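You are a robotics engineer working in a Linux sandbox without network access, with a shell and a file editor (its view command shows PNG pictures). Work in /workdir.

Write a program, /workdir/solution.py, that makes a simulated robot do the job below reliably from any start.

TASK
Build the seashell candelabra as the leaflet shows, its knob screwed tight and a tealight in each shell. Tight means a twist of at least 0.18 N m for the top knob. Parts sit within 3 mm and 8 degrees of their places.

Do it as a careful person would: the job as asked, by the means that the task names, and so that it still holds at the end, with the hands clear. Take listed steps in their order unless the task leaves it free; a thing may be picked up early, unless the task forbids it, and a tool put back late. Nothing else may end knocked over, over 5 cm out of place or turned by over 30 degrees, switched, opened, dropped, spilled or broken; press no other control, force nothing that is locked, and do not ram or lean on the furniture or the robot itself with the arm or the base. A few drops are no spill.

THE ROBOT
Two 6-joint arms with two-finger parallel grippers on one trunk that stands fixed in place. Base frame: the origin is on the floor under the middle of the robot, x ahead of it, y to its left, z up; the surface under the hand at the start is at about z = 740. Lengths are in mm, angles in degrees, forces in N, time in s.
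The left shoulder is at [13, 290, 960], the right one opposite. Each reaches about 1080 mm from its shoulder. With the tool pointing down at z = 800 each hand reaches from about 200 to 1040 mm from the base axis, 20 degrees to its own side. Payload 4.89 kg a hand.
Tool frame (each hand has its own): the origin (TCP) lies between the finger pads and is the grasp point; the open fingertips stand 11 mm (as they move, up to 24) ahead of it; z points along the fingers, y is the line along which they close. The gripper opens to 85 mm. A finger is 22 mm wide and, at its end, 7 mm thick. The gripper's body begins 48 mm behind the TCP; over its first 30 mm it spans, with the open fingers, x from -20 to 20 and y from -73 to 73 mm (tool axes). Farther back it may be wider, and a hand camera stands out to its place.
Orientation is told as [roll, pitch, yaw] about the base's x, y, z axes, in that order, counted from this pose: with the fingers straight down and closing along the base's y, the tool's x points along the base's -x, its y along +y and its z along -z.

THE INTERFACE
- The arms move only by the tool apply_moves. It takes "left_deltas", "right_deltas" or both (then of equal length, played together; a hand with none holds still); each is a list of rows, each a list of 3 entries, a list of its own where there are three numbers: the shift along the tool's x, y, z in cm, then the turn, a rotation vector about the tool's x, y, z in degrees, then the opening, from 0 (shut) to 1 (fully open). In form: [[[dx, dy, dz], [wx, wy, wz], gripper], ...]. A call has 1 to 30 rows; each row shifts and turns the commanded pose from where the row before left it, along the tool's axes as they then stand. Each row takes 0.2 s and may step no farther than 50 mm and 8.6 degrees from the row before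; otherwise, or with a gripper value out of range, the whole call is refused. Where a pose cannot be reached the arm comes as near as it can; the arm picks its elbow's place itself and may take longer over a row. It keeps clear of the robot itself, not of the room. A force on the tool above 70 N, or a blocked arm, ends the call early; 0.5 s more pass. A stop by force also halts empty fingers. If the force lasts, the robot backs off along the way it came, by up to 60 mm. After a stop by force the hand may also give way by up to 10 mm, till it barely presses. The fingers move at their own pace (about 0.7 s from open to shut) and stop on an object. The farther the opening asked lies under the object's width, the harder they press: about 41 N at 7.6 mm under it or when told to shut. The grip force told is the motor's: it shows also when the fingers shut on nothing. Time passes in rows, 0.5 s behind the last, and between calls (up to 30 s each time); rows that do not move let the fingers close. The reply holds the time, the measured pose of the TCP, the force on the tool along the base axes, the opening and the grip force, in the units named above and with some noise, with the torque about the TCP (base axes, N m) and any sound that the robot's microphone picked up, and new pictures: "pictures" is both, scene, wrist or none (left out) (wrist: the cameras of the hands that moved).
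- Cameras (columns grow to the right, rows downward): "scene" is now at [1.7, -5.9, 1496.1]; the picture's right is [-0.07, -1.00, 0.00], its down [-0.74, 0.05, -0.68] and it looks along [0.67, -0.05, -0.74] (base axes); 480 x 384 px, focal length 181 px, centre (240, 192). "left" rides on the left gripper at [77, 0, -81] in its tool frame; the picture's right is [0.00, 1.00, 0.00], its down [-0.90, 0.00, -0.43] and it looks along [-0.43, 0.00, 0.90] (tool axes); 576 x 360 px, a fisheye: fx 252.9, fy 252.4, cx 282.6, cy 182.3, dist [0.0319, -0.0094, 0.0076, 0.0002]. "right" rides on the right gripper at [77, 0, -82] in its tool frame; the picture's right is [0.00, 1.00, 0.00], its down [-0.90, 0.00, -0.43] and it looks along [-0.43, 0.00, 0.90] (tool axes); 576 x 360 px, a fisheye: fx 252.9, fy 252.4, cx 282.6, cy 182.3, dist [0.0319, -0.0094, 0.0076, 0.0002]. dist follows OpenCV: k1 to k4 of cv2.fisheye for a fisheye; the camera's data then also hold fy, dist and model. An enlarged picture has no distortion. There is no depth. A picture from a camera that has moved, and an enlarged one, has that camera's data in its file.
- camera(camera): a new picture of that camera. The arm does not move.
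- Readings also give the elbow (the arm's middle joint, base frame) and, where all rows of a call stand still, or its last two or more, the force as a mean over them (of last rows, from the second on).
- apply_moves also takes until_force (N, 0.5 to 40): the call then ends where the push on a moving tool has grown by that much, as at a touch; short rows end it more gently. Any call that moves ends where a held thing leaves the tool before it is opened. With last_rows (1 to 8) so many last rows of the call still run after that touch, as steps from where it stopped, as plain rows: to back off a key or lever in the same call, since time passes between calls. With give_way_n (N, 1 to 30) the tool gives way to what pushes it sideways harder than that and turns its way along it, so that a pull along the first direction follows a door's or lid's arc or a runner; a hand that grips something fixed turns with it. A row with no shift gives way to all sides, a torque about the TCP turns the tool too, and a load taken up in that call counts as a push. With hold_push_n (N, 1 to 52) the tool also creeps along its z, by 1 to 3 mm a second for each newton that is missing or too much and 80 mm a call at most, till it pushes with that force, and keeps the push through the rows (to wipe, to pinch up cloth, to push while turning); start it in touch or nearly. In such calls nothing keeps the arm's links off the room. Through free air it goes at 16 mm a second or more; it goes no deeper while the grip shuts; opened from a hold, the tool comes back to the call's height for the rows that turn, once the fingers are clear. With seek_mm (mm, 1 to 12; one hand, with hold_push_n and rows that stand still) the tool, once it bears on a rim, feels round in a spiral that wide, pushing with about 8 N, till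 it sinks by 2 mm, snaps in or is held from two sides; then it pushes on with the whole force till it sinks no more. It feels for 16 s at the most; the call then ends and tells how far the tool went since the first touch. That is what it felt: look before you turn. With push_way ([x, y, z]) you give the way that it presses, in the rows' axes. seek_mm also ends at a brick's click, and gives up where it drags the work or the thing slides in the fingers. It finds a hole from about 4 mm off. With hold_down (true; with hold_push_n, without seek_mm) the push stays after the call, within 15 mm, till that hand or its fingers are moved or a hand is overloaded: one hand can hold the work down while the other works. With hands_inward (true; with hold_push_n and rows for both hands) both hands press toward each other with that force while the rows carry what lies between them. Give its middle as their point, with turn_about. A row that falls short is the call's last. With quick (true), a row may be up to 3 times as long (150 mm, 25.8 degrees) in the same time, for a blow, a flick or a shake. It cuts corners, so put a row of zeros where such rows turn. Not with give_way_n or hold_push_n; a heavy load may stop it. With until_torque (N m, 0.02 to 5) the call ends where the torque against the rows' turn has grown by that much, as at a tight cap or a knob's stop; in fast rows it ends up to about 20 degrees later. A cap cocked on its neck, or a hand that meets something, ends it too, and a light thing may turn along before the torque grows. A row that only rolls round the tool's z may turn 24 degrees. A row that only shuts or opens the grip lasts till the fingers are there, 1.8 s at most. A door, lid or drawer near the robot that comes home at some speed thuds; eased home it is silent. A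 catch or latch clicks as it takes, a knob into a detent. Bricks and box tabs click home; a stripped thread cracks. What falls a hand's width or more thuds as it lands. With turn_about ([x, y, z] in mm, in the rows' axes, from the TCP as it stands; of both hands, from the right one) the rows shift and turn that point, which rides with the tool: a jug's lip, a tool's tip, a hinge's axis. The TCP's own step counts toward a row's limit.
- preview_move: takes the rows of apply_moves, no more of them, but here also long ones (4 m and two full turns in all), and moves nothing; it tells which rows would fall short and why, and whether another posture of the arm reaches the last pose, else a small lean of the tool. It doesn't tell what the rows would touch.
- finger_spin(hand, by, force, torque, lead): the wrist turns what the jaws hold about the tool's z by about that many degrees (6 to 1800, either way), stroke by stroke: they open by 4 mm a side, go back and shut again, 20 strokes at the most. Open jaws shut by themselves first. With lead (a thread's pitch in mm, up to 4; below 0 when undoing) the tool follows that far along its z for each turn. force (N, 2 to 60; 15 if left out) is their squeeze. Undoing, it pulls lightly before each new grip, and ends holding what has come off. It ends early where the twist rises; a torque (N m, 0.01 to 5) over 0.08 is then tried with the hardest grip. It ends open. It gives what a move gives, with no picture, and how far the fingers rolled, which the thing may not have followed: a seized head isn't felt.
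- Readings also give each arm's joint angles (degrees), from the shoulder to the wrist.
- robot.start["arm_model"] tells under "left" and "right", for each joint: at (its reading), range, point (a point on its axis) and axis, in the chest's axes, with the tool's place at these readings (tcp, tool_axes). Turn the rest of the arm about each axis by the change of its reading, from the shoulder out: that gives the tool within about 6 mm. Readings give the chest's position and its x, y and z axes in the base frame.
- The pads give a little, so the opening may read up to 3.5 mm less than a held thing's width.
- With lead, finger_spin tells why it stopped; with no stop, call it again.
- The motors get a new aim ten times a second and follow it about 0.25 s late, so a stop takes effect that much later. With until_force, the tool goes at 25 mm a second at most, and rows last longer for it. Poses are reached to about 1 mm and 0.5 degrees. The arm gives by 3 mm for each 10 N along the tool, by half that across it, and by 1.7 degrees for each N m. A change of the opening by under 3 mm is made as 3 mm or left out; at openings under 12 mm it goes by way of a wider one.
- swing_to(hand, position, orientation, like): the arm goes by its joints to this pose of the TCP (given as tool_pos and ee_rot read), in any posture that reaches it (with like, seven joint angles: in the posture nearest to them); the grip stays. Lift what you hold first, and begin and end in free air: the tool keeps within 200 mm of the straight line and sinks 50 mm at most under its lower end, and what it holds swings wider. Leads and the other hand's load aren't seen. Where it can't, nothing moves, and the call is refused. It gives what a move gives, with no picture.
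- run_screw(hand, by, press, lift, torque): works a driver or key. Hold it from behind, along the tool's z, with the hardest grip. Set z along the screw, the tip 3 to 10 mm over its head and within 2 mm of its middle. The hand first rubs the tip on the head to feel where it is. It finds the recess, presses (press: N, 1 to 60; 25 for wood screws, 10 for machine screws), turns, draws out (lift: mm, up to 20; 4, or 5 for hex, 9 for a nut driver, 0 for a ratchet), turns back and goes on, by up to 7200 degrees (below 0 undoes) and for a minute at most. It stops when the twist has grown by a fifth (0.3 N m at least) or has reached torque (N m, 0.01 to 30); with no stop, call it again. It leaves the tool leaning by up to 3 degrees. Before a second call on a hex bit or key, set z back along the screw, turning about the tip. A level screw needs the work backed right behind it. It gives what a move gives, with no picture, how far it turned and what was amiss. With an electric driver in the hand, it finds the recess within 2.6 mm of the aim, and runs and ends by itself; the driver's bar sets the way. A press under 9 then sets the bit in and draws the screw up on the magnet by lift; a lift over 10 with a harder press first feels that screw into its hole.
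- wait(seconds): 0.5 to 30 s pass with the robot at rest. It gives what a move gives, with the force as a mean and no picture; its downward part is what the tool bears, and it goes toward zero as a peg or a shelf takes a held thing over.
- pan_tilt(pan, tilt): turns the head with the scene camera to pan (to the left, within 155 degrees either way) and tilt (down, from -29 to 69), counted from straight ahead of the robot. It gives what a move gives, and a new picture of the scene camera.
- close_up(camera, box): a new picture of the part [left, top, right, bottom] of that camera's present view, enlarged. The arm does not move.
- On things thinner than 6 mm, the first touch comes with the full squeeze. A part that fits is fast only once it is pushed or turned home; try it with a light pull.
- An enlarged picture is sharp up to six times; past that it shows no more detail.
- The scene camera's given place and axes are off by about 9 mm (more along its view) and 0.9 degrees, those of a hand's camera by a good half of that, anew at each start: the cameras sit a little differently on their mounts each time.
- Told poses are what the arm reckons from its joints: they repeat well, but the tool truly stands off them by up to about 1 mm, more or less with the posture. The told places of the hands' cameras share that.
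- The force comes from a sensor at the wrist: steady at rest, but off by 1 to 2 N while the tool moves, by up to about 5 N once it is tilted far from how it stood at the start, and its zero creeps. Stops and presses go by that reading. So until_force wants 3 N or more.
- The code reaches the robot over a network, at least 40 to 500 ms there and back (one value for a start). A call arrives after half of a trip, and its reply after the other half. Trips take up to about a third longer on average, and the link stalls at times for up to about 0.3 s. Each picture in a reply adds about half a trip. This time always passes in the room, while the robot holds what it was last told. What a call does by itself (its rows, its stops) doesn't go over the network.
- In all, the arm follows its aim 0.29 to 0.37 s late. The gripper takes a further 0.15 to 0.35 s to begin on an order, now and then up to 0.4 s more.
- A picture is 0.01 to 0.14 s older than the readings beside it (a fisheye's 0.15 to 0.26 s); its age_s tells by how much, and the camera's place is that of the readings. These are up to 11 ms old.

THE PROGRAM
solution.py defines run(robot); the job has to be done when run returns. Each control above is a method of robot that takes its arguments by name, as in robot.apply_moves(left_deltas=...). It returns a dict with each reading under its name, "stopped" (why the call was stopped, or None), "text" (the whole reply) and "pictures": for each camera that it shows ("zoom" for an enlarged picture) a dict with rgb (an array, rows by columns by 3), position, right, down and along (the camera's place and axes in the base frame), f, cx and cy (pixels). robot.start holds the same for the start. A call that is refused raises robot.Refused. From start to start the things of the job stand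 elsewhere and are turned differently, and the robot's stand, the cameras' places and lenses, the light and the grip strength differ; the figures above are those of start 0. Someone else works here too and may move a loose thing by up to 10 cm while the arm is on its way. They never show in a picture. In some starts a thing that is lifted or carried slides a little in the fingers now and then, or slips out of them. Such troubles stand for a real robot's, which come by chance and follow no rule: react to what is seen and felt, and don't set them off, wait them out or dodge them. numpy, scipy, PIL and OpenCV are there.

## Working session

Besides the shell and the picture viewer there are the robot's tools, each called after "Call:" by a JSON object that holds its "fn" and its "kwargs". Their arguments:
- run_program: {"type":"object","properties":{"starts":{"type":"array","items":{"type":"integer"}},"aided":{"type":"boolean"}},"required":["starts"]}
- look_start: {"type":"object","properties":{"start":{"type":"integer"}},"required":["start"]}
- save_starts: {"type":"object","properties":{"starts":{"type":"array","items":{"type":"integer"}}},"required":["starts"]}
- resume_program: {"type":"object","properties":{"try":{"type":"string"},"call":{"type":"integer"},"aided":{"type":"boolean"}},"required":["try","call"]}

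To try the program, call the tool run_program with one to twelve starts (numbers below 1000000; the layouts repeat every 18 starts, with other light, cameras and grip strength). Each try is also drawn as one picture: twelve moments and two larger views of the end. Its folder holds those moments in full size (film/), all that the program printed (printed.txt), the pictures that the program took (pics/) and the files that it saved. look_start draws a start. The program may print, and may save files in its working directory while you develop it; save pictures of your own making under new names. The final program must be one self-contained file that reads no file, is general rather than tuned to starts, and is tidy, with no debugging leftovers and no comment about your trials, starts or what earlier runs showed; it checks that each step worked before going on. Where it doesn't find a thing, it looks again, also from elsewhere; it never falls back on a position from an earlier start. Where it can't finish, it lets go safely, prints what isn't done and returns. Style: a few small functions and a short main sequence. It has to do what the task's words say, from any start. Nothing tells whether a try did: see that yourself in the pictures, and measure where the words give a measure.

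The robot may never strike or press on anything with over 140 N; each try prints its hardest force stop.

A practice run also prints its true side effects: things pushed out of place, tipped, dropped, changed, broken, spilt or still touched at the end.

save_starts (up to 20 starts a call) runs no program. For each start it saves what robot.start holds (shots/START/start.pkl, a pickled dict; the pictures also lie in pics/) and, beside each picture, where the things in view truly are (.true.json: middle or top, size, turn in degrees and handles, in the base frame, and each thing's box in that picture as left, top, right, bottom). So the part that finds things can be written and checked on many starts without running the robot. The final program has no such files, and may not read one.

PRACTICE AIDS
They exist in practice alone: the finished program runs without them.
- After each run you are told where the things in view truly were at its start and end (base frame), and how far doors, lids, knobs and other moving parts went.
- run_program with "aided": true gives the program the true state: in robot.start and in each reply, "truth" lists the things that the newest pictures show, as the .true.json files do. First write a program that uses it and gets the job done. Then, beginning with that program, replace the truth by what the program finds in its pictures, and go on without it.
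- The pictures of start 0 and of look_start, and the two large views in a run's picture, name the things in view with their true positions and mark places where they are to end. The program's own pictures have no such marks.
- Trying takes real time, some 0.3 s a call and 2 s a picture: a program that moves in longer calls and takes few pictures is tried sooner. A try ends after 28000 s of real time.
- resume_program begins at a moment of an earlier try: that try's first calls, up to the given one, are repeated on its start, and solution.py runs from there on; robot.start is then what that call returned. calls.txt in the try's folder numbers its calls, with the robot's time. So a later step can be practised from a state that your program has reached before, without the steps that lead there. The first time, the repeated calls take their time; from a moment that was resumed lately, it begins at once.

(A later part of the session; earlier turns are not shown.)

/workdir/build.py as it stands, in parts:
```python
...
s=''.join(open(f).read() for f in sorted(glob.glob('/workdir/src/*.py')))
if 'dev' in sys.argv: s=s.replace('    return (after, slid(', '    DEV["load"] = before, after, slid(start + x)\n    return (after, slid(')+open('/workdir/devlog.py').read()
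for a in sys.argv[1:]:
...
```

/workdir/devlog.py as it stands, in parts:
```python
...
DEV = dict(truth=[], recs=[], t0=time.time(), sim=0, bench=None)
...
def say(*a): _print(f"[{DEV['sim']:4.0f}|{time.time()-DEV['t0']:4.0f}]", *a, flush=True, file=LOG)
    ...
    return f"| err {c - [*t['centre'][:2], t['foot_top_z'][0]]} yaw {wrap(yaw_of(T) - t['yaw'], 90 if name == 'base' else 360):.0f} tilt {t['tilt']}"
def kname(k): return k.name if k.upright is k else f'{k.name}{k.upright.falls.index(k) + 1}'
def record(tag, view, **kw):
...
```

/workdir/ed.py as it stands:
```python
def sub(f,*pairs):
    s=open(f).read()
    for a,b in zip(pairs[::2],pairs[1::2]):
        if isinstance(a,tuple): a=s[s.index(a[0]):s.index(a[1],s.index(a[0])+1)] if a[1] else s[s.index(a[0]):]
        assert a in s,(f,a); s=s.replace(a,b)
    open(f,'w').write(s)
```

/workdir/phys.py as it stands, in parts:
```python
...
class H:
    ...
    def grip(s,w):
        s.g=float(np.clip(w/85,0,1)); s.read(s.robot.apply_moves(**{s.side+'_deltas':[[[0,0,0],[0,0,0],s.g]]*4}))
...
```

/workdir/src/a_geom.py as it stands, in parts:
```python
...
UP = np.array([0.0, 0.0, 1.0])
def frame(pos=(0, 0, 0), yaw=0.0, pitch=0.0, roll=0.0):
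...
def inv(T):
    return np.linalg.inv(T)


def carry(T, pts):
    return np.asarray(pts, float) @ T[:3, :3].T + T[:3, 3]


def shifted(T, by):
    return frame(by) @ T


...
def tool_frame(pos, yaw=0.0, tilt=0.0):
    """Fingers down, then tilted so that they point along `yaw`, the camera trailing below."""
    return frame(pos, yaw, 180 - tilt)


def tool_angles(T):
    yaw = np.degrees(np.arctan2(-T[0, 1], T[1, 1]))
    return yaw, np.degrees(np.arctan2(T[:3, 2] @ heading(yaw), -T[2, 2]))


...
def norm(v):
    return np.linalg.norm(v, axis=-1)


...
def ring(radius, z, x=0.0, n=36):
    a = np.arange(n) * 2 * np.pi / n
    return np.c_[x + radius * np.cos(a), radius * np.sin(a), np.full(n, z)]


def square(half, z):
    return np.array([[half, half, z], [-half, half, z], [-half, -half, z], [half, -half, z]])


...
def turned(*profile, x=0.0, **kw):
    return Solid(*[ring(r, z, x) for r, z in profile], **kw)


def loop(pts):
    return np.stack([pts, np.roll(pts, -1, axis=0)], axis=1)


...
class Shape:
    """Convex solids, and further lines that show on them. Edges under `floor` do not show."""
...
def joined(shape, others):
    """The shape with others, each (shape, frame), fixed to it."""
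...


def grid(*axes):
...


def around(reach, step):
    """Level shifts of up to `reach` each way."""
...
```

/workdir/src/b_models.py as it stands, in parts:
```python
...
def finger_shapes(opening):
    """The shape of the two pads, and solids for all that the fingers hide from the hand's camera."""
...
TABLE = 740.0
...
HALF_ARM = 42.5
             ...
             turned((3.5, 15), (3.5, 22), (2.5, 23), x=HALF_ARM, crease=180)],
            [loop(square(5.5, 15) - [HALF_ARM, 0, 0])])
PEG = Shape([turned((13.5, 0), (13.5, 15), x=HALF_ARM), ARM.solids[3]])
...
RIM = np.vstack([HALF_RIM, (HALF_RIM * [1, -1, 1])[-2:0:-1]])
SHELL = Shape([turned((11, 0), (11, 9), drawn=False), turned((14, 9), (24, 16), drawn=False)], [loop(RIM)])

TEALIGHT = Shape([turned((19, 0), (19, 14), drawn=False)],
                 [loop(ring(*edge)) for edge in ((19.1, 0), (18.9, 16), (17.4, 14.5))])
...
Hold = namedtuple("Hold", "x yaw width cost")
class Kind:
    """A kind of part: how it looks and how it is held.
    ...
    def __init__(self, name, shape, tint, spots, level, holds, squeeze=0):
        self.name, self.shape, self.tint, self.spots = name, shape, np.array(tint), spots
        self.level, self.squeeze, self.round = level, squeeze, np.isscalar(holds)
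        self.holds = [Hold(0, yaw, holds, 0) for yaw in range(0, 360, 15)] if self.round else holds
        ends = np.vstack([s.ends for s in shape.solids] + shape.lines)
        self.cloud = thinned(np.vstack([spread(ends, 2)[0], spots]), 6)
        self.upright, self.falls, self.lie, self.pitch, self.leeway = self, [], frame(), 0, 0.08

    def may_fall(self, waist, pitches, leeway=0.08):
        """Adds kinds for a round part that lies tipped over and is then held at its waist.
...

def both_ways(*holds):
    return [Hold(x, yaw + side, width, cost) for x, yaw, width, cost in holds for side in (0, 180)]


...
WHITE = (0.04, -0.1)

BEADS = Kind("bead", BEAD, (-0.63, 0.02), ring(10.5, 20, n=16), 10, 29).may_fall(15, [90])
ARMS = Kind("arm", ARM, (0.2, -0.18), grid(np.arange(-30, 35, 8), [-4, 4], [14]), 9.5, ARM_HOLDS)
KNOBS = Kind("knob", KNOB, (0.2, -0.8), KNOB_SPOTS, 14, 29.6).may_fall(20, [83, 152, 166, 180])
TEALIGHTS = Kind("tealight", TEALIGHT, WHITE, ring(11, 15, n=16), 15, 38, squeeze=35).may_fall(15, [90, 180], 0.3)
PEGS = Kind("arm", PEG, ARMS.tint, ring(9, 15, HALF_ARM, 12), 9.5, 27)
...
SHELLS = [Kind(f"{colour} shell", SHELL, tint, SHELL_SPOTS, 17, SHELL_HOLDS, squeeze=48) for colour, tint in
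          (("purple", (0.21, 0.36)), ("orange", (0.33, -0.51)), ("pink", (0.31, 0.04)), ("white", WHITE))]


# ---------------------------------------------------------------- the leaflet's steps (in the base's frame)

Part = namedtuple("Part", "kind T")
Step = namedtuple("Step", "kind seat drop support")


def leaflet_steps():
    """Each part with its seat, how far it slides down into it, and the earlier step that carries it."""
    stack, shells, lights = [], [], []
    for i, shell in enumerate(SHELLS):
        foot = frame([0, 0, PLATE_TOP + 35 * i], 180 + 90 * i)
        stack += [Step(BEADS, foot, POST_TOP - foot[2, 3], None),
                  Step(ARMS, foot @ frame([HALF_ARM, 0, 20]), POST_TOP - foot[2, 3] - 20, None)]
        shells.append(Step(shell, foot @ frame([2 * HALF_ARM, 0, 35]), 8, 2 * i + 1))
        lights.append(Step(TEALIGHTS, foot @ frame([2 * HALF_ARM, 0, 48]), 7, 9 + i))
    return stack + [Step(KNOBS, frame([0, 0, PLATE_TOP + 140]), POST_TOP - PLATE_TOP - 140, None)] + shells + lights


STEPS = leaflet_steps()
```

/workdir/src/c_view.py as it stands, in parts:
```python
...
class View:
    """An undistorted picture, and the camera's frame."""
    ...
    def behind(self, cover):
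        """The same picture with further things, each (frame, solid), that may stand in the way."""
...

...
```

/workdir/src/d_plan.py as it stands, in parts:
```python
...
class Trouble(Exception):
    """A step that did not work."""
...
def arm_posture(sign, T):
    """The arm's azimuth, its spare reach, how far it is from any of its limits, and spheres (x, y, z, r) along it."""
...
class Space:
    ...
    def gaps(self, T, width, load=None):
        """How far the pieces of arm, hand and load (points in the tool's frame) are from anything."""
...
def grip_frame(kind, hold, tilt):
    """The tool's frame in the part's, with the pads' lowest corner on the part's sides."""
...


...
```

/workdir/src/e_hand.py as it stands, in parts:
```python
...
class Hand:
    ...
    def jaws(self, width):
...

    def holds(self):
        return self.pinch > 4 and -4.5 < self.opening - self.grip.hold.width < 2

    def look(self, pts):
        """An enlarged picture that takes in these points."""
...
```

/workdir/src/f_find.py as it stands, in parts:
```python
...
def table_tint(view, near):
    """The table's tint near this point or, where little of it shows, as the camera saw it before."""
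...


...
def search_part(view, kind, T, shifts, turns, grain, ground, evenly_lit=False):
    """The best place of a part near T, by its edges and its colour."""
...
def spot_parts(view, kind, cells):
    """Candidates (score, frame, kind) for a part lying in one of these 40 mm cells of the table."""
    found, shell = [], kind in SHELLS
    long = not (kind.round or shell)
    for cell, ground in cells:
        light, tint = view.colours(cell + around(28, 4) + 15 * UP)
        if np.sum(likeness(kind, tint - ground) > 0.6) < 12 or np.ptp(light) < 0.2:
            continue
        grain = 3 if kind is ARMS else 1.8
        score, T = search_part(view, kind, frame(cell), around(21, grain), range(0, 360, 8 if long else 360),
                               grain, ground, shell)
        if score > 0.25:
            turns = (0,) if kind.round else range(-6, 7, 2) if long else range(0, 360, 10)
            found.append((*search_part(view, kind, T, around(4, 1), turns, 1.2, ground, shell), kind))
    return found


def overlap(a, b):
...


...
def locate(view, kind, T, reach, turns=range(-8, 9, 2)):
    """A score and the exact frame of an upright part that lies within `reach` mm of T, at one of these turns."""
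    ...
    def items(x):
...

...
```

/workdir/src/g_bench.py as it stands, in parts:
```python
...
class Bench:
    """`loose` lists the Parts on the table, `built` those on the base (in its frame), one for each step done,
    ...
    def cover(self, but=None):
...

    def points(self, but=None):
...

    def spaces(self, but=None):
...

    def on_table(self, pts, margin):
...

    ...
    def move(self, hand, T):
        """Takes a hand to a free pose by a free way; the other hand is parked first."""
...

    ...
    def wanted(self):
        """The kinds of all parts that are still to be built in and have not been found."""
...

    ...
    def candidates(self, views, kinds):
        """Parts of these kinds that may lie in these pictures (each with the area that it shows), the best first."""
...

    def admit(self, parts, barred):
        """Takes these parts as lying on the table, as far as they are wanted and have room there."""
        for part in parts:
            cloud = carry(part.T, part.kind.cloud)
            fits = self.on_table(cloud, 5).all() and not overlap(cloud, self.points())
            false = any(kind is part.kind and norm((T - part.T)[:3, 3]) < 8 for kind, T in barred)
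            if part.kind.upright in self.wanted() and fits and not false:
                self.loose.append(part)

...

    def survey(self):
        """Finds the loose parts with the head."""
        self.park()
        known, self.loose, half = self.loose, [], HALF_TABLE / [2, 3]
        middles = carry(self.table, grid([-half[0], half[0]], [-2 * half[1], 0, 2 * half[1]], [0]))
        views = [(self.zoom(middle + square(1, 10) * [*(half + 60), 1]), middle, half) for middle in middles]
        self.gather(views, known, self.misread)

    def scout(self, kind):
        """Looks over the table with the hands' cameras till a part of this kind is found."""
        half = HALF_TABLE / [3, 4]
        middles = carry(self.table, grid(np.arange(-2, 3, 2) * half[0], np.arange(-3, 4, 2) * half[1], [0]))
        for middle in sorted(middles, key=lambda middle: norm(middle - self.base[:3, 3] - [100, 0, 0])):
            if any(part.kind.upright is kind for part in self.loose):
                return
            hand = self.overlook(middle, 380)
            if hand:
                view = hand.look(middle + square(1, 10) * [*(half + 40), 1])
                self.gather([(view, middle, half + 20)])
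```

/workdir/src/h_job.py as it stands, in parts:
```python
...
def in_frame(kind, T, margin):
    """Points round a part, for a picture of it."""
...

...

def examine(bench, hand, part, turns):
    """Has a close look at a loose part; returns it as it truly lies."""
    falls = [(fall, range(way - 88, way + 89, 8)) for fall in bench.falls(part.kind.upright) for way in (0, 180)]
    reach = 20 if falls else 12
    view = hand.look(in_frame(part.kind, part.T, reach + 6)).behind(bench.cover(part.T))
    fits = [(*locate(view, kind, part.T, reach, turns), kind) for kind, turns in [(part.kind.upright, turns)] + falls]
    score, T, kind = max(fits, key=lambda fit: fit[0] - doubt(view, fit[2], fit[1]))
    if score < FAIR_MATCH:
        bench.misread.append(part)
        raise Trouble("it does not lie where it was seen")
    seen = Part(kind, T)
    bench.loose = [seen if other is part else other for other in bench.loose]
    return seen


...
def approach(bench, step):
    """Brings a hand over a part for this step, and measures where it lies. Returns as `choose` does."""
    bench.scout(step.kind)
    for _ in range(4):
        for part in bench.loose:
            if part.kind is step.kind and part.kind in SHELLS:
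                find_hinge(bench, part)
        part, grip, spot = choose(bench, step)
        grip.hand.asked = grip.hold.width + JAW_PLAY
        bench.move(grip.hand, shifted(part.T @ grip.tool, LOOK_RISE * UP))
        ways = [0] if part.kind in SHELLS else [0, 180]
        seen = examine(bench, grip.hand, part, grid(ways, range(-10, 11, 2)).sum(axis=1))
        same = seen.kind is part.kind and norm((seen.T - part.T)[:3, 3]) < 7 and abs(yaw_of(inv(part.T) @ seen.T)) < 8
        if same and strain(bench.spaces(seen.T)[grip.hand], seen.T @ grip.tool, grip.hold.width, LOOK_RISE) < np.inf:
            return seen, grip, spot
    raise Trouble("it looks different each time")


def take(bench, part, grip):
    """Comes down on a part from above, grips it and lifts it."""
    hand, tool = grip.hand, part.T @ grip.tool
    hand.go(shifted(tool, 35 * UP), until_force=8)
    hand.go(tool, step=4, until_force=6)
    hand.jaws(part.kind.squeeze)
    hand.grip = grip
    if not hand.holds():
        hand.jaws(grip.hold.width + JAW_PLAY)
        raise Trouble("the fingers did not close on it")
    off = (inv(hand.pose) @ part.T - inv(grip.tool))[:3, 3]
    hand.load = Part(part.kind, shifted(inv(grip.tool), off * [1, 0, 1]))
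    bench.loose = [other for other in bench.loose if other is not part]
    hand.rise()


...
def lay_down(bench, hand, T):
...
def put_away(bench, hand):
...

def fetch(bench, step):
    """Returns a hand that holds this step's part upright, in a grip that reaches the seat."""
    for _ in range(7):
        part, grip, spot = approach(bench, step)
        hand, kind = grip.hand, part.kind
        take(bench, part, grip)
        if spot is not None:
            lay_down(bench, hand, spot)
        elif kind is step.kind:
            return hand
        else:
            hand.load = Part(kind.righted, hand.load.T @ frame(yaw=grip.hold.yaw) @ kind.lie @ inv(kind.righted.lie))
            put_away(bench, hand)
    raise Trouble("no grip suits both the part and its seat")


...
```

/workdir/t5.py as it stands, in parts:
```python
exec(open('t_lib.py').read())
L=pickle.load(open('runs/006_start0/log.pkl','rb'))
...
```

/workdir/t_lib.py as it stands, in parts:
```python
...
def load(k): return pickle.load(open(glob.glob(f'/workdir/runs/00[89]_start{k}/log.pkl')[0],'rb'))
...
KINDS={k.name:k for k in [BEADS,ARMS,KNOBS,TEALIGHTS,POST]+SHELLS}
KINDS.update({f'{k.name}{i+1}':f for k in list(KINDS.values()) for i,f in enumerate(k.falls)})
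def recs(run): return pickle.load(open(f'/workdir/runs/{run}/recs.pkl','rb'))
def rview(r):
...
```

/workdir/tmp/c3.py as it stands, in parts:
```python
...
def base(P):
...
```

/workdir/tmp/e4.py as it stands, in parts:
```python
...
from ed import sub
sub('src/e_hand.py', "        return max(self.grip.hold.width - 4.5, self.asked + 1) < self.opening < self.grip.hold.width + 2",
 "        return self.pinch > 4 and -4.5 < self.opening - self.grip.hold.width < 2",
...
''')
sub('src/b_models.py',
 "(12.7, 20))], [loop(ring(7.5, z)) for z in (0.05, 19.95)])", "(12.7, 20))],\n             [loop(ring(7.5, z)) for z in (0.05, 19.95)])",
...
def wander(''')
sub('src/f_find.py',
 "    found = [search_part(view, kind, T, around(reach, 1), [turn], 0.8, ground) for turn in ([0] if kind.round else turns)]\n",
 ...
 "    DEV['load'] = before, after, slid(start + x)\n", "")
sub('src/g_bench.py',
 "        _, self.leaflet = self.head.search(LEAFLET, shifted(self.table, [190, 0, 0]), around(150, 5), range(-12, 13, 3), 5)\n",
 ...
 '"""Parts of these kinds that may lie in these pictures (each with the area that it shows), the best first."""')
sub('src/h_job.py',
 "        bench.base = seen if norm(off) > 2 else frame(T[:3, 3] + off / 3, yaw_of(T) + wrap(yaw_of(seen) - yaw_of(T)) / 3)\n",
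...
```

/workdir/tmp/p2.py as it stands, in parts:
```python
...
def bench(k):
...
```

View /workdir/tmp/a.png

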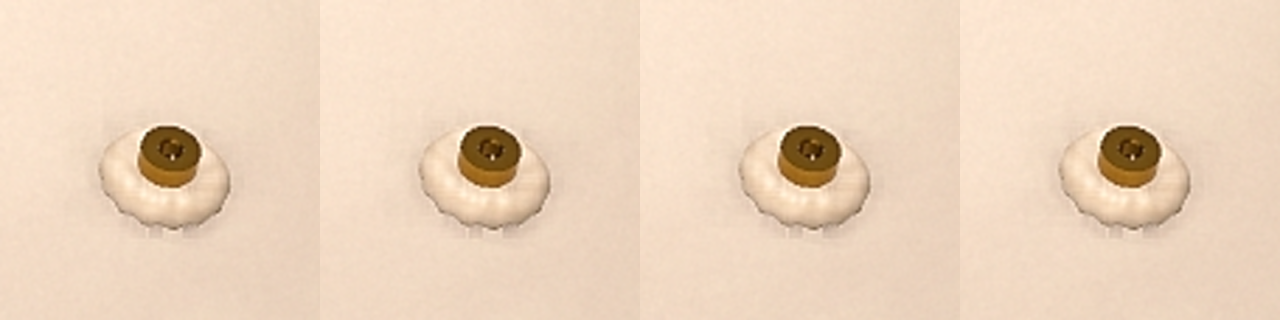

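```bash
cd /workdir && cp -r src src_v025 && cat > tmp/e5.py <<'EOF'
import sys; sys.path.insert(0,'/workdir')
from ed import sub
sub('src/b_models.py',
"            [loop(square(5.5, 15) - [HALF_ARM, 0, 0])])", "            [loop(square(5.5, z) - [HALF_ARM, 0, 0]) for z in (0.05, 15)])",
"[loop(RIM)])\n", "[loop(RIM)])\nSHELL_FOOT = Shape([turned((11, 0), (11, 9)), SHELL.solids[1]], [loop(ring(3.7, 0.05))])\n",
("        self.upright, self.falls, self.lie, self.pitch", "def both_ways"), '''        self.long = np.ptp(self.cloud[:, 0]) > 70
        self.upright, self.falls, self.lie, self.leeway = self, [], frame(), 0.08

    def lying(self, turn, waist, width, level, righted=None, looks=None, leeway=0.08):
        """The kind for such a part lying turned so; `looks` are another shape, tint and spots to know it by.

        Held at its waist, it is made into the kind `righted` (upright, if none) by a quarter turn of the wrist.
        """
        lie = turn @ frame(-self.cloud[:, 2].max() / 2 * UP)
        x, y, _ = carry(lie, waist)
        lie = shifted(lie, [0, -y, -carry(lie, self.cloud)[:, 2].min()])
        shape, tint, spots = looks or (self.shape, self.tint, self.spots)
        holds = width if turn[2, 2] < -0.999 else [Hold(x, 0, width, 0), Hold(x, 180, width, 1)]
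        kind = Kind(self.name, joined(Shape([]), [(shape, lie)]), tint, carry(lie, spots), level, holds,
                    self.squeeze * (looks is None))
        kind.upright, kind.lie, kind.righted, kind.leeway = self, lie, righted or self, leeway
        kind.cloud = np.vstack([kind.cloud, carry(lie, self.cloud)])
        return kind


''',
".may_fall(15, [90])", "", ".may_fall(20, [83, 152, 166, 180])", "", ".may_fall(15, [90, 180], 0.3)", "",
'''("white", WHITE))]
''', '''("white", WHITE))]


def add_falls():
    """How dropped parts come to lie. An arm is righted by way of standing on its hub; a shell set on edge tips back."""
    def tipped(pitch):
        return frame(pitch=-pitch)

    BEADS.falls = [BEADS.lying(tipped(90), 15 * UP, 29, 11.5)]
    side = KNOBS.lying(tipped(83), 20 * UP, 29.6, 11.8)
    KNOBS.falls = [side] + [KNOBS.lying(tipped(pitch), 20 * UP, 29.6, 11.8, side) for pitch in (152, 166, 180)]
    side = TEALIGHTS.lying(tipped(90), 15 * UP, 38, 16, leeway=0.3)
    TEALIGHTS.falls = [side, TEALIGHTS.lying(tipped(180), 15 * UP, 38, 16, side, leeway=0.3)]
    standing = ARMS.lying(tipped(90), [-7, 0, 11], 16, 50)
    ARMS.falls = [standing, ARMS.lying(tipped(175.3), [-7, 0, 8], 16, 14, standing)]
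    ARMS.falls += [ARMS.lying(frame(yaw=180, roll=roll), [-7, 0, 8], 12, 15, standing) for roll in (90, -90)]
    for shell in SHELLS:
        foot = SHELL_FOOT, KNOBS.tint, ring(7.5, 0, n=12)
        shell.falls = [shell.lying(tipped(180), 4 * UP, 22, 17.5, shell.lying(tipped(90), 4 * UP, 22, 28), foot)]


add_falls()
''')
sub('src/f_find.py', "    long = not (kind.round or shell)\n", "    ribbed = kind.round or shell\n",
"grain = 3 if kind is ARMS else 1.8", "grain = 3 if kind.long else 1.8",
"range(0, 360, 8 if long else 360)", "range(0, 360, 360 if ribbed else 8)",
"turns = (0,) if kind.round else range(-6, 7, 2) if long else range(0, 360, 10)", "turns = (0,) if kind.round else range(0, 360, 10) if shell else range(-6, 7, 2)")
sub('src/f_find.py', "    ribbed = kind.round or shell\n", "", "360 if ribbed else 8)", "360 if kind.round or shell else 8)",
"        score, T = search_part(view, kind, frame(cell), around(21, grain), range(0, 360, 360 if kind.round or shell else 8),\n                               grain, ground, shell)\n",
"        turns = (0,) if kind.round or shell else range(0, 360, 8)\n        score, T = search_part(view, kind, frame(cell), around(21, grain), turns, grain, ground, shell)\n")
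sub('src/g_bench.py',
("    def admit(", "    def survey("), '''    def admit(self, parts, patience):
        """Takes in these parts as far as they are wanted, have room there and were not misread so many times."""
        for part in parts:
            cloud = carry(part.T, part.kind.cloud)
            fits = self.on_table(cloud, 5).all() and not overlap(cloud, self.points())
            misread = sum(kind is part.kind and norm((T - part.T)[:3, 3]) < 10 for kind, T in self.misread)
            if part.kind.upright in self.wanted() and fits and misread < patience:
                self.loose.append(part)

    def gather(self, views, known, patience):
        """Takes in the upright parts that the pictures show, then known ones that may be hidden, then fallen ones."""
        self.admit(self.candidates(views, self.wanted()) + known, patience)
        self.admit(self.candidates(views, [fall for kind in self.wanted() for fall in self.falls(kind)]), patience)

''',
"self.gather(views, known, self.misread)", "self.gather(views, known, patience=1)",
"self.gather([(view, middle, half + 20)])", "self.gather([(view, middle, half + 20)], [], patience=2)")
sub('src/e_hand.py', "self.pinch > 4", "self.pinch > 2")
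sub('src/h_job.py',
("def examine(", "    score, T, kind = max(fits"), '''def examine(bench, hand, part, turns=None):
    """Has a close look at a loose part, which may point either way unless `turns` are given; returns it as it lies."""
    falls, fits = bench.falls(part.kind.upright), []
    reach = 20 if falls else 12
    view = hand.look(in_frame(part.kind, part.T, reach + 6)).behind(bench.cover(part.T))
    for kind in [part.kind.upright] + falls:
        near = np.arange(-10, 11, 2) if kind.long else np.arange(-88, 89, 8)
        for choice in [turns] if turns and kind is part.kind else [near, near + 180]:
            fits.append((*locate(view, kind, part.T, reach, choice), kind))
''',
'''        ways = [0] if part.kind in SHELLS else [0, 180]
        seen = examine(bench, grip.hand, part, grid(ways, range(-10, 11, 2)).sum(axis=1))
''', '''        seen = examine(bench, grip.hand, part, range(-10, 11, 2) if part.kind in SHELLS else None)
''',
'''        hand, kind = grip.hand, part.kind
        take(bench, part, grip)
        if spot is not None:
            lay_down(bench, hand, spot)
        elif kind is step.kind:
            return hand
        else:
            hand.load = Part(kind.righted, hand.load.T @ frame(yaw=grip.hold.yaw) @ kind.lie @ inv(kind.righted.lie))
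            put_away(bench, hand)
''', '''        take(bench, part, grip)
        if spot is not None:
            lay_down(bench, grip.hand, spot)
        elif part.kind is not step.kind:
            turn_over(bench, grip.hand)
        else:
            return grip.hand
''',
"def fetch(", '''def turn_over(bench, hand):
    """Sets a fallen part down a quarter turn nearer to upright."""
    kind, T = hand.load
    hand.load = Part(kind.righted, T @ frame(yaw=hand.grip.hold.yaw) @ kind.lie @ inv(kind.righted.lie))
    put_away(bench, hand)
    if kind.upright in SHELLS:
        bench.loose.pop()
        bench.survey()


def fetch(''')
sub('devlog.py', "f'{k.name}{k.upright.falls.index(k) + 1}'", "f'{k.name}{k.upright.falls.index(k) + 1 if k in k.upright.falls else 9}'")
sub('t_lib.py', "def recs(run)", "KINDS.update({k.name+'9':k.falls[0].righted for k in SHELLS})\ndef recs(run)")
EOF
python3 tmp/e5.py && cat > tmp/x_drop.py <<'EOF'

# ---- experiment: let parts fall on their way
_seton = set_on
def set_on(bench, hand, step):
    rng = DEV.setdefault('rng', np.random.default_rng(int(abs(bench.robot.start['left_tool_pos'][0] * 10 + hand.f * 100))))
    n = DEV.setdefault('drops', {}); k = len(bench.built); big = step.kind is ARMS or step.kind in SHELLS
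    if n.get(k, 0) < 1 + big and rng.random() < (0.6 if big else 0.15):
        n[k] = n.get(k, 0) + 1
        yaw, tilt = tool_angles(hand.pose); space = bench.spaces()[hand]
        way = bench.base[:3, 3] - hand.pose[:3, 3]; way[2] = 0
        for _ in range(30):
            t = tilt + rng.choice([-1, 1]) * rng.uniform(30, 85)
            T = tool_frame(hand.pose[:3, 3] + rng.uniform(40, 110) * UP + way / norm(way) * np.clip(norm(way) - 220, 0, 80), yaw, t)
            if abs(t) < 70 and arm_posture(hand.sign, T).slack > 0 and space.gaps(T, 85).min() > 15: break
        else: return _seton(bench, hand, step)
        bench.move(hand, T); say('DROP', kname(step.kind), 'from', T[:3, 3], 'turned', round(t - tilt)); hand.jaws(hand.grip.hold.width + 12)
        raise Trouble('dropped for the test')
    return _seton(bench, hand, step)
_survey2 = Bench.survey
def survey2(s):
    _survey2(s)
    if s.dropped:
        mine = [(kname(p.kind), *p.T[:2, 3].round().astype(int).tolist()) for p in s.loose if p.kind.upright is s.dropped[-1]]
        s.robot.camera(camera='scene')
        say('  have', mine, 'truth', [(*map(int, t['centre']), t['tilt']) for t in DEV['truth'] if s.dropped[-1].name.split()[-1] in t['name'] and (t['tilt'] > 5 or t['centre'][2] < 790)])
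Bench.survey = survey2
_pr = print
def print(*a):
    if 'dropped for' in a[0]: return
    if 'built' in a[0] or 'Not fitted' in a[0]: _pr(*a)
    else: say('##', *a)
EOF
python3 - <<'EOF'
import sys; sys.path.insert(0,'/workdir')
from t_lib import *
for n,k in KINDS.items():
    if k.upright is k or n[-1]=='9' or n[:4] in('oran','pink','purp'): continue
    g=grip_frame(k,k.holds[0],40); L=inv(g)@k.lie@inv(k.righted.lie); tool=inv(L)
    print(n,k.long,k.round,'top',k.cloud[:,2].max().round(1),'hold',np.round(k.holds[0].x,1),'place tool',tool[:3,3].round(1),np.round(tool_angles(tool)),'jaw z',tool[2,1].round(3),'lowest pad',carry(tool,np.vstack([s.ends.reshape(-1,3) for s in finger_shapes(k.holds[0].width)[0].solids]))[:,2].min().round(1))
j,pose=pickle.load(open('tmp/g1_1.pkl','rb')); v=View(j,pose); k=KINDS['white shell1']
cells=[(c,table_tint(v,c)) for c in grid(np.arange(460,700,40),np.arange(-300,-80,40),[TABLE])]
print([(round(s,2),T[:2,3]) for s,T,_ in spot_parts(v,k,cells)])
EOF
python3 build.py dev tmp/x_drop.py
```

```text
bead1 False False top 28.2 hold -5.0 place tool [14.   0.  23.1] [  0. -50.] jaw z 0.0 lowest pad 1.6
arm1 False False top 113.5 hold 0.0 place tool [ 9.6  0.  19.5] [  0. -50.] jaw z 0.0 lowest pad -2.4
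arm2 True False top 24.2 hold 7.2 place tool [22.2  0.  60.6] [  0. -45.] jaw z 0.0 lowest pad 37.8
arm3 True False top 30.0 hold 7.0 place tool [ 3.  17.1 59. ] [ 90. -50.] jaw z 0.0 lowest pad 37.1
arm4 True False top 30.0 hold 7.0 place tool [  3.  -17.1  59. ] [-90. -50.] jaw z 0.0 lowest pad 37.1
knob1 False False top 29.5 hold -4.6 place tool [12.4  0.  29.6] [  0. -43.] jaw z -0.0 lowest pad 7.0
knob2 False False top 34.7 hold -2.2 place tool [ 7.9  0.  28.4] [  0. -29.] jaw z -0.0 lowest pad 4.4
knob3 False False top 33.0 hold -1.1 place tool [11.7  0.  25.1] [  0. -43.] jaw z -0.0 lowest pad 2.4
knob4 False True top 30.8 hold 0 place tool [13.9  0.  20.8] [  0. -57.] jaw z 0.0 lowest pad 0.8
tealight1 False False top 37.9 hold -7.0 place tool [13.2  0.  22.6] [  0. -50.] jaw z 0.0 lowest pad 1.6
tealight2 False True top 16.0 hold 0 place tool [24.   0.  26.4] [  0. -50.] jaw z 0.0 lowest pad 5.4
white shell1 False True top 19.7 hold 0 place tool [24.6  0.  33.1] [  0. -50.] jaw z 0.0 lowest pad 11.3
[(np.float64(0.46), array([ 564.4, -186.8])), (np.float64(0.81), array([ 572.6, -187.6]))]
1538 lines
```

Call:
{"fn": "run_program", "kwargs": {"starts": [400,401,402,404,406,409,410,412], "aided": true}}

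```text
start 400: the program ran to its end; ended at 1185 s after 356 calls; force stops 0; side effects: none; picture: runs/026_start400/film.png
truly, at the start (base frame, mm): candelabra base middle [616.0, -110.0, 826.0], turned -90.0 degrees; spacer bead middle [405.0, 199.0, 750.0], turned 142.0 degrees; driftwood arm middle [398.0, -99.0, 751.0], turned -128.0 degrees; shell dish middle [708.0, -236.0, 750.0], turned -106.0 degrees; tealight middle [765.0, -450.0, 748.0], turned -126.0 degrees; spacer bead middle [496.0, 333.0, 750.0], turned 52.0 degrees; driftwood arm middle [582.0, 61.0, 751.0], turned 71.0 degrees; shell dish middle [524.0, -399.0, 750.0], turned -154.0 degrees; tealight middle [559.0, -299.0, 748.0], turned 97.0 degrees; spacer bead middle [712.0, 7.0, 750.0], turned -172.0 degrees; driftwood arm middle [837.0, 186.0, 751.0], turned 148.0 degrees; shell dish middle [645.0, -383.0, 750.0], turned 18.0 degrees; tealight middle [724.0, -335.0, 748.0], turned 88.0 degrees; spacer bead middle [451.0, 138.0, 750.0], turned -15.0 degrees; driftwood arm middle [778.0, 327.0, 751.0], turned 17.0 degrees; shell dish middle [601.0, -507.0, 750.0], turned 42.0 degrees
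truly, at the end (base frame, mm): candelabra base middle [616.0, -110.0, 826.0], turned -90.0 degrees; spacer bead middle [616.0, -110.0, 772.0], turned 141.0 degrees; driftwood arm middle [412.0, -195.0, 755.0], turned -53.0 degrees; shell dish middle [708.0, -236.0, 750.0], turned -106.0 degrees; tealight middle [765.0, -450.0, 748.0], turned -126.0 degrees; spacer bead middle [496.0, 333.0, 750.0], turned 52.0 degrees; driftwood arm middle [582.0, 61.0, 751.0], turned 71.0 degrees; shell dish middle [524.0, -399.0, 750.0], turned -154.0 degrees; tealight middle [559.0, -299.0, 748.0], turned 97.0 degrees; spacer bead middle [712.0, 7.0, 750.0], turned -172.0 degrees; driftwood arm middle [574.0, -110.0, 793.0], turned 180.0 degrees; shell dish middle [645.0, -383.0, 750.0], turned 18.0 degrees; tealight middle [724.0, -335.0, 748.0], turned 88.0 degrees; spacer bead middle [615.0, -110.0, 807.0], turned -15.0 degrees; driftwood arm middle [778.0, 327.0, 751.0], turned 17.0 degrees; shell dish middle [601.0, -507.0, 750.0], turned 42.0 degrees
fitting the arm failed. Not fitted: arm, bead, arm, bead, arm, knob, purple shell, orange shell, pink shell, w

start 401: the program ran to its end; ended at 4061 s after 934 calls; force stops 0; side effects: none; picture: runs/026_start401/film.png
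truly, at the start (base frame, mm): candelabra base middle [835.0, 29.0, 826.0], turned -6.0 degrees; spacer bead middle [867.0, 167.0, 750.0], turned -118.0 degrees; driftwood arm middle [655.0, 192.0, 751.0], turned 158.0 degrees; shell dish middle [921.0, -167.0, 750.0], turned -73.0 degrees; tealight middle [771.0, -408.0, 748.0], turned 63.0 degrees; spacer bead middle [636.0, -45.0, 750.0], turned 149.0 degrees; driftwood arm middle [811.0, 262.0, 751.0], turned -157.0 degrees; shell dish middle [883.0, -286.0, 750.0], turned 2.0 degrees; tealight middle [690.0, -396.0, 748.0], turned -54.0 degrees; spacer bead middle [748.0, 366.0, 750.0], turned 51.0 degrees; driftwood arm middle [869.0, 405.0, 751.0], turned 160.0 degrees; shell dish middle [653.0, -144.0, 750.0], turned -85.0 degrees; tealight middle [692.0, -487.0, 748.0], turned 49.0 degrees; driftwood arm middle [1008.0, 225.0, 751.0], turned -134.0 degrees; shell dish middle [705.0, -258.0, 750.0], turned -58.0 degrees; tealight middle [902.0, -500.0, 748.0], turned 163.0 degrees
truly, at the end (base frame, mm): candelabra base middle [835.0, 29.0, 826.0], turned -6.0 degrees; spacer bead middle [835.0, 29.0, 877.0], turned 99.0 degrees; driftwood arm middle [795.0, 137.0, 765.0], turned 127.0 degrees; shell dish middle [921.0, -167.0, 750.0], turned -73.0 degrees; tealight middle [771.0, -408.0, 748.0], turned 63.0 degrees; spacer bead middle [835.0, 29.0, 772.0], turned 143.0 degrees; driftwood arm middle [793.0, 33.0, 793.0], turned 175.0 degrees; shell dish middle [883.0, -286.0, 750.0], turned 2.0 degrees; tealight middle [690.0, -396.0, 748.0], turned -54.0 degrees; spacer bead middle [836.0, 29.0, 807.0], turned 42.0 degrees; driftwood arm middle [831.0, -13.0, 828.0], turned -96.0 degrees; shell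 dish middle [653.0, -144.0, 750.0], turned -85.0 degrees; tealight middle [692.0, -487.0, 748.0], turned 49.0 degrees; driftwood arm middle [877.0, 26.0, 862.0], turned -5.0 degrees; shell dish middle [705.0, -258.0, 750.0], turned -58.0 degrees; tealight middle [902.0, -500.0, 748.0], turned 163.0 degrees
fitting the arm failed. Not fitted: arm, knob, purple shell, orange shell, pink shell, white shell, tealight,

start 402: the program ran to its end; ended at 1839 s after 591 calls; force stops 0; side effects: none; picture: runs/026_start402/film.png
truly, at the start (base frame, mm): candelabra base middle [635.0, -25.0, 826.0], turned -96.0 degrees; spacer bead middle [834.0, 212.0, 750.0], turned 7.0 degrees; driftwood arm middle [652.0, 314.0, 751.0], turned 58.0 degrees; shell dish middle [550.0, -221.0, 750.0], turned 88.0 degrees; tealight middle [694.0, -518.0, 748.0], turned 90.0 degrees; spacer bead middle [736.0, 295.0, 750.0], turned 122.0 degrees; driftwood arm middle [1042.0, 362.0, 751.0], turned -1.0 degrees; shell dish middle [803.0, -321.0, 750.0], turned 146.0 degrees; tealight middle [705.0, -184.0, 748.0], turned -22.0 degrees; spacer bead middle [802.0, 295.0, 750.0], turned 74.0 degrees; driftwood arm middle [600.0, 200.0, 751.0], turned 167.0 degrees; shell dish middle [642.0, -421.0, 750.0], turned 8.0 degrees; tealight middle [789.0, -479.0, 748.0], turned 169.0 degrees; spacer bead middle [572.0, 265.0, 750.0], turned 121.0 degrees; driftwood arm middle [805.0, 69.0, 751.0], turned 77.0 degrees; shell dish middle [837.0, -220.0, 750.0], turned -12.0 degrees
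truly, at the end (base frame, mm): candelabra base middle [635.0, -25.0, 826.0], turned -96.0 degrees; driftwood arm middle [677.0, -29.0, 863.0], turned -6.0 degrees; shell dish middle [496.0, -54.0, 750.0], turned -40.0 degrees; tealight middle [694.0, -518.0, 748.0], turned 90.0 degrees; spacer bead middle [635.0, -24.0, 842.0], turned -141.0 degrees; driftwood arm middle [640.0, 17.0, 898.0], turned 84.0 degrees; shell dish middle [803.0, -321.0, 750.0], turned 146.0 degrees; tealight middle [705.0, -184.0, 748.0], turned -22.0 degrees; spacer bead middle [635.0, -25.0, 877.0], turned 67.0 degrees; driftwood arm middle [594.0, -20.0, 793.0], turned 174.0 degrees; shell dish middle [642.0, -421.0, 750.0], turned 8.0 degrees; tealight middle [789.0, -479.0, 748.0], turned 169.0 degrees; spacer bead middle [636.0, -25.0, 807.0], turned 120.0 degrees; driftwood arm middle [631.0, -66.0, 828.0], turned -96.0 degrees; shell dish middle [837.0, -220.0, 750.0], turned -12.0 degrees; tealight middle [1046.0, -337.0, 748.0], turned -31.0 degrees
fitting the purple shell failed. Not fitted: purple shell, orange shell, pink shell, white shell, tealight, te

start 404: the program ran to its end; ended at 1642 s after 561 calls; force stops 0; side effects: none; picture: runs/026_start404/film.png
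truly, at the start (base frame, mm): candelabra base middle [605.0, -13.0, 826.0], turned -87.0 degrees; spacer bead middle [548.0, 111.0, 750.0], turned 70.0 degrees; driftwood arm middle [469.0, 94.0, 751.0], turned 79.0 degrees; shell dish middle [465.0, -46.0, 750.0], turned 110.0 degrees; tealight middle [697.0, -358.0, 748.0], turned -51.0 degrees; spacer bead middle [779.0, 302.0, 750.0], turned -55.0 degrees; driftwood arm middle [625.0, 250.0, 751.0], turned -152.0 degrees; shell dish middle [679.0, -203.0, 750.0], turned -82.0 degrees; tealight middle [827.0, -275.0, 748.0], turned 135.0 degrees; spacer bead middle [487.0, 246.0, 750.0], turned 40.0 degrees; driftwood arm middle [786.0, 243.0, 751.0], turned -6.0 degrees; shell dish middle [551.0, -183.0, 750.0], turned 56.0 degrees; tealight middle [930.0, -428.0, 748.0], turned -148.0 degrees; spacer bead middle [572.0, 422.0, 750.0], turned -19.0 degrees; driftwood arm middle [882.0, 342.0, 751.0], turned -169.0 degrees; shell dish middle [488.0, -272.0, 750.0], turned -87.0 degrees
truly, at the end (base frame, mm): candelabra base middle [605.0, -13.0, 826.0], turned -87.0 degrees; spacer bead middle [605.0, -13.0, 842.0], turned 26.0 degrees; driftwood arm middle [647.0, -12.0, 863.0], turned 2.0 degrees; shell dish middle [444.0, -40.0, 750.0], turned 76.0 degrees; tealight middle [697.0, -358.0, 748.0], turned -51.0 degrees; spacer bead middle [605.0, -13.0, 877.0], turned -113.0 degrees; driftwood arm middle [607.0, -55.0, 828.0], turned -88.0 degrees; shell dish middle [679.0, -203.0, 750.0], turned -82.0 degrees; tealight middle [827.0, -275.0, 748.0], turned 135.0 degrees; spacer bead middle [605.0, -12.0, 772.0], turned 44.0 degrees; driftwood arm middle [603.0, 29.0, 898.0], turned 92.0 degrees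; shell dish middle [551.0, -183.0, 750.0], turned 56.0 degrees; tealight middle [930.0, -428.0, 748.0], turned -148.0 degrees; spacer bead middle [606.0, -13.0, 807.0], turned -15.0 degrees; driftwood arm middle [563.0, -15.0, 793.0], turned -178.0 degrees; shell dish middle [488.0, -272.0, 750.0], turned -87.0 degrees
fitting the purple shell failed. Not fitted: purple shell, orange shell, pink shell, white shell, tealight, te

start 406: the program ran to its end; ended at 1303 s after 403 calls; force stops 0; side effects: none; picture: runs/026_start406/film.png
truly, at the start (base frame, mm): candelabra base middle [726.0, -73.0, 826.0], turned 78.0 degrees; spacer bead middle [848.0, 13.0, 750.0], turned 97.0 degrees; driftwood arm middle [646.0, 361.0, 751.0], turned -104.0 degrees; shell dish middle [967.0, -351.0, 750.0], turned 141.0 degrees; tealight middle [604.0, -438.0, 748.0], turned -57.0 degrees; spacer bead middle [922.0, 357.0, 750.0], turned 137.0 degrees; driftwood arm middle [818.0, 138.0, 751.0], turned 51.0 degrees; shell dish middle [635.0, -236.0, 750.0], turned 40.0 degrees; tealight middle [687.0, -440.0, 748.0], turned 174.0 degrees; spacer bead middle [1024.0, 225.0, 750.0], turned 130.0 degrees; driftwood arm middle [642.0, 214.0, 751.0], turned -19.0 degrees; shell dish middle [740.0, -235.0, 750.0], turned 9.0 degrees; tealight middle [866.0, -519.0, 748.0], turned -3.0 degrees; spacer bead middle [900.0, 270.0, 750.0], turned 81.0 degrees; driftwood arm middle [817.0, 339.0, 751.0], turned -60.0 degrees; shell dish middle [776.0, -347.0, 750.0], turned 149.0 degrees
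truly, at the end (base frame, mm): candelabra base middle [726.0, -73.0, 826.0], turned 78.0 degrees; spacer bead middle [725.0, -73.0, 807.0], turned -171.0 degrees; driftwood arm middle [685.0, -64.0, 793.0], turned 168.0 degrees; shell dish middle [967.0, -351.0, 750.0], turned 141.0 degrees; tealight middle [604.0, -438.0, 748.0], turned -57.0 degrees; spacer bead middle [726.0, -73.0, 842.0], turned 18.0 degrees; driftwood arm middle [943.0, 170.0, 751.0], turned 39.0 degrees; shell dish middle [635.0, -236.0, 750.0], turned 40.0 degrees; tealight middle [687.0, -440.0, 748.0], turned 174.0 degrees; spacer bead middle [726.0, -73.0, 772.0], turned 132.0 degrees; driftwood arm middle [767.0, -81.0, 862.0], turned -12.0 degrees; shell dish middle [740.0, -235.0, 750.0], turned 9.0 degrees; tealight middle [866.0, -519.0, 748.0], turned -3.0 degrees; spacer bead middle [726.0, -73.0, 877.0], turned 32.0 degrees; driftwood arm middle [717.0, -114.0, 828.0], turned -102.0 degrees; shell dish middle [776.0, -347.0, 750.0], turned 149.0 degrees
fitting the arm failed. Not fitted: arm, knob, purple shell, orange shell, pink shell, white shell, tealight,

start 409: the program ran to its end; ended at 1526 s after 465 calls; force stops 0; side effects: none; picture: runs/026_start409/film.png
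truly, at the start (base frame, mm): candelabra base middle [807.0, -14.0, 826.0], turned 75.0 degrees; spacer bead middle [745.0, 195.0, 750.0], turned -129.0 degrees; driftwood arm middle [642.0, 139.0, 751.0], turned -79.0 degrees; shell dish middle [813.0, -205.0, 750.0], turned -92.0 degrees; tealight middle [1011.0, -291.0, 748.0], turned 10.0 degrees; spacer bead middle [879.0, 340.0, 750.0], turned 75.0 degrees; driftwood arm middle [605.0, 317.0, 751.0], turned -161.0 degrees; shell dish middle [713.0, -225.0, 750.0], turned -132.0 degrees; tealight middle [876.0, -498.0, 748.0], turned -20.0 degrees; spacer bead middle [821.0, 500.0, 750.0], turned -115.0 degrees; driftwood arm middle [827.0, 353.0, 751.0], turned -89.0 degrees; shell dish middle [1041.0, -398.0, 750.0], turned 51.0 degrees; tealight middle [628.0, -40.0, 748.0], turned -112.0 degrees; spacer bead middle [718.0, 424.0, 750.0], turned -4.0 degrees; driftwood arm middle [881.0, 226.0, 751.0], turned -96.0 degrees; shell dish middle [821.0, -344.0, 750.0], turned 1.0 degrees
truly, at the end (base frame, mm): candelabra base middle [807.0, -14.0, 826.0], turned 75.0 degrees; spacer bead middle [807.0, -14.0, 807.0], turned -128.0 degrees; driftwood arm middle [731.0, 114.0, 755.0], turned -131.0 degrees; shell dish middle [813.0, -205.0, 750.0], turned -92.0 degrees; tealight middle [1011.0, -291.0, 748.0], turned 10.0 degrees; spacer bead middle [807.0, -15.0, 842.0], turned -30.0 degrees; driftwood arm middle [766.0, -4.0, 793.0], turned 166.0 degrees; shell dish middle [713.0, -225.0, 750.0], turned -132.0 degrees; tealight middle [876.0, -498.0, 748.0], turned -20.0 degrees; spacer bead middle [821.0, 500.0, 750.0], turned -115.0 degrees; driftwood arm middle [796.0, -55.0, 828.0], turned -105.0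 degrees; shell dish middle [1041.0, -398.0, 750.0], turned 51.0 degrees; tealight middle [628.0, -40.0, 748.0], turned -112.0 degrees; spacer bead middle [807.0, -14.0, 772.0], turned -19.0 degrees; driftwood arm middle [865.0, 77.0, 764.0], turned -45.0 degrees; shell dish middle [821.0, -344.0, 750.0], turned 1.0 degrees
fitting the arm failed. Not fitted: arm, bead, arm, knob, purple shell, orange shell, pink shell, white shell,

start 410: the program ran to its end; ended at 2730 s after 1026 calls; force stops 0; side effects: none; picture: runs/026_start410/film.png
truly, at the start (base frame, mm): candelabra base middle [783.0, -1.0, 826.0], turned -91.0 degrees; spacer bead middle [737.0, 235.0, 750.0], turned 50.0 degrees; driftwood arm middle [931.0, 383.0, 751.0], turned -3.0 degrees; shell dish middle [799.0, -153.0, 750.0], turned 20.0 degrees; tealight middle [545.0, -223.0, 748.0], turned -106.0 degrees; spacer bead middle [695.0, 298.0, 750.0], turned 50.0 degrees; driftwood arm middle [564.0, 134.0, 751.0], turned 159.0 degrees; shell dish middle [538.0, -20.0, 750.0], turned -134.0 degrees; tealight middle [666.0, -103.0, 748.0], turned 135.0 degrees; spacer bead middle [547.0, 258.0, 750.0], turned 147.0 degrees; driftwood arm middle [709.0, 393.0, 751.0], turned 42.0 degrees; shell dish middle [963.0, -314.0, 750.0], turned 116.0 degrees; tealight middle [871.0, -366.0, 748.0], turned -66.0 degrees; spacer bead middle [857.0, 290.0, 750.0], turned 21.0 degrees; driftwood arm middle [933.0, 489.0, 751.0], turned 15.0 degrees; shell dish middle [735.0, -337.0, 750.0], turned -98.0 degrees
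truly, at the end (base frame, mm): candelabra base middle [783.0, -1.0, 826.0], turned -91.0 degrees; spacer bead middle [783.0, -1.0, 842.0], turned 108.0 degrees; driftwood arm middle [783.0, -43.0, 828.0], turned -91.0 degrees; shell dish middle [832.0, -104.0, 750.0], turned -95.0 degrees; tealight middle [545.0, -223.0, 748.0], turned -106.0 degrees; spacer bead middle [783.0, -1.0, 877.0], turned 60.0 degrees; driftwood arm middle [741.0, -1.0, 793.0], turned 179.0 degrees; shell dish middle [538.0, -20.0, 750.0], turned -134.0 degrees; tealight middle [666.0, -103.0, 748.0], turned 135.0 degrees; spacer bead middle [784.0, -1.0, 772.0], turned 145.0 degrees; driftwood arm middle [825.0, -1.0, 863.0], turned 0.0 degrees; shell dish middle [963.0, -314.0, 750.0], turned 116.0 degrees; tealight middle [871.0, -366.0, 748.0], turned -66.0 degrees; spacer bead middle [784.0, -1.0, 807.0], turned 19.0 degrees; driftwood arm middle [783.0, 41.0, 898.0], turned 89.0 degrees; shell dish middle [735.0, -337.0, 750.0], turned -98.0 degrees
fitting the purple shell failed. Not fitted: purple shell, orange shell, pink shell, white shell, tealight, te

start 412: the program ran to its end; ended at 1481 s after 446 calls; force stops 0; side effects: none; picture: runs/026_start412/film.png
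truly, at the start (base frame, mm): candelabra base middle [462.0, -15.0, 826.0], turned 108.0 degrees; spacer bead middle [659.0, 395.0, 750.0], turned -21.0 degrees; driftwood arm middle [656.0, 150.0, 751.0], turned 8.0 degrees; shell dish middle [372.0, -191.0, 750.0], turned -123.0 degrees; tealight middle [535.0, -404.0, 748.0], turned -33.0 degrees; spacer bead middle [593.0, 207.0, 750.0], turned -172.0 degrees; driftwood arm middle [490.0, 435.0, 751.0], turned 34.0 degrees; shell dish middle [469.0, -201.0, 750.0], turned -10.0 degrees; tealight middle [677.0, -153.0, 748.0], turned 159.0 degrees; spacer bead middle [857.0, 267.0, 750.0], turned -47.0 degrees; driftwood arm middle [720.0, 303.0, 751.0], turned -131.0 degrees; shell dish middle [630.0, -285.0, 750.0], turned -120.0 degrees; tealight middle [725.0, -461.0, 748.0], turned 86.0 degrees; spacer bead middle [626.0, 95.0, 750.0], turned -1.0 degrees; driftwood arm middle [471.0, 143.0, 751.0], turned -145.0 degrees; shell dish middle [725.0, -378.0, 750.0], turned -151.0 degrees
truly, at the end (base frame, mm): candelabra base middle [462.0, -15.0, 826.0], turned 108.0 degrees; spacer bead middle [462.0, -14.0, 772.0], turned -2.0 degrees; driftwood arm middle [474.0, -54.0, 828.0], turned -72.0 degrees; shell dish middle [372.0, -191.0, 750.0], turned -123.0 degrees; tealight middle [535.0, -404.0, 748.0], turned -33.0 degrees; spacer bead middle [462.0, -14.0, 807.0], turned -138.0 degrees; driftwood arm middle [422.0, -27.0, 793.0], turned -162.0 degrees; shell dish middle [469.0, -201.0, 750.0], turned -10.0 degrees; tealight middle [677.0, -153.0, 748.0], turned 159.0 degrees; spacer bead middle [857.0, 267.0, 750.0], turned -47.0 degrees; driftwood arm middle [533.0, 92.0, 755.0], turned 2.0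 degrees; shell dish middle [630.0, -285.0, 750.0], turned -120.0 degrees; tealight middle [725.0, -461.0, 748.0], turned 86.0 degrees; spacer bead middle [462.0, -15.0, 842.0], turned -43.0 degrees; driftwood arm middle [447.0, 94.0, 751.0], turned -135.0 degrees; shell dish middle [725.0, -378.0, 750.0], turned -151.0 degrees
fitting the arm failed. Not fitted: arm, bead, arm, knob, purple shell, orange shell, pink shell, white shell,
```

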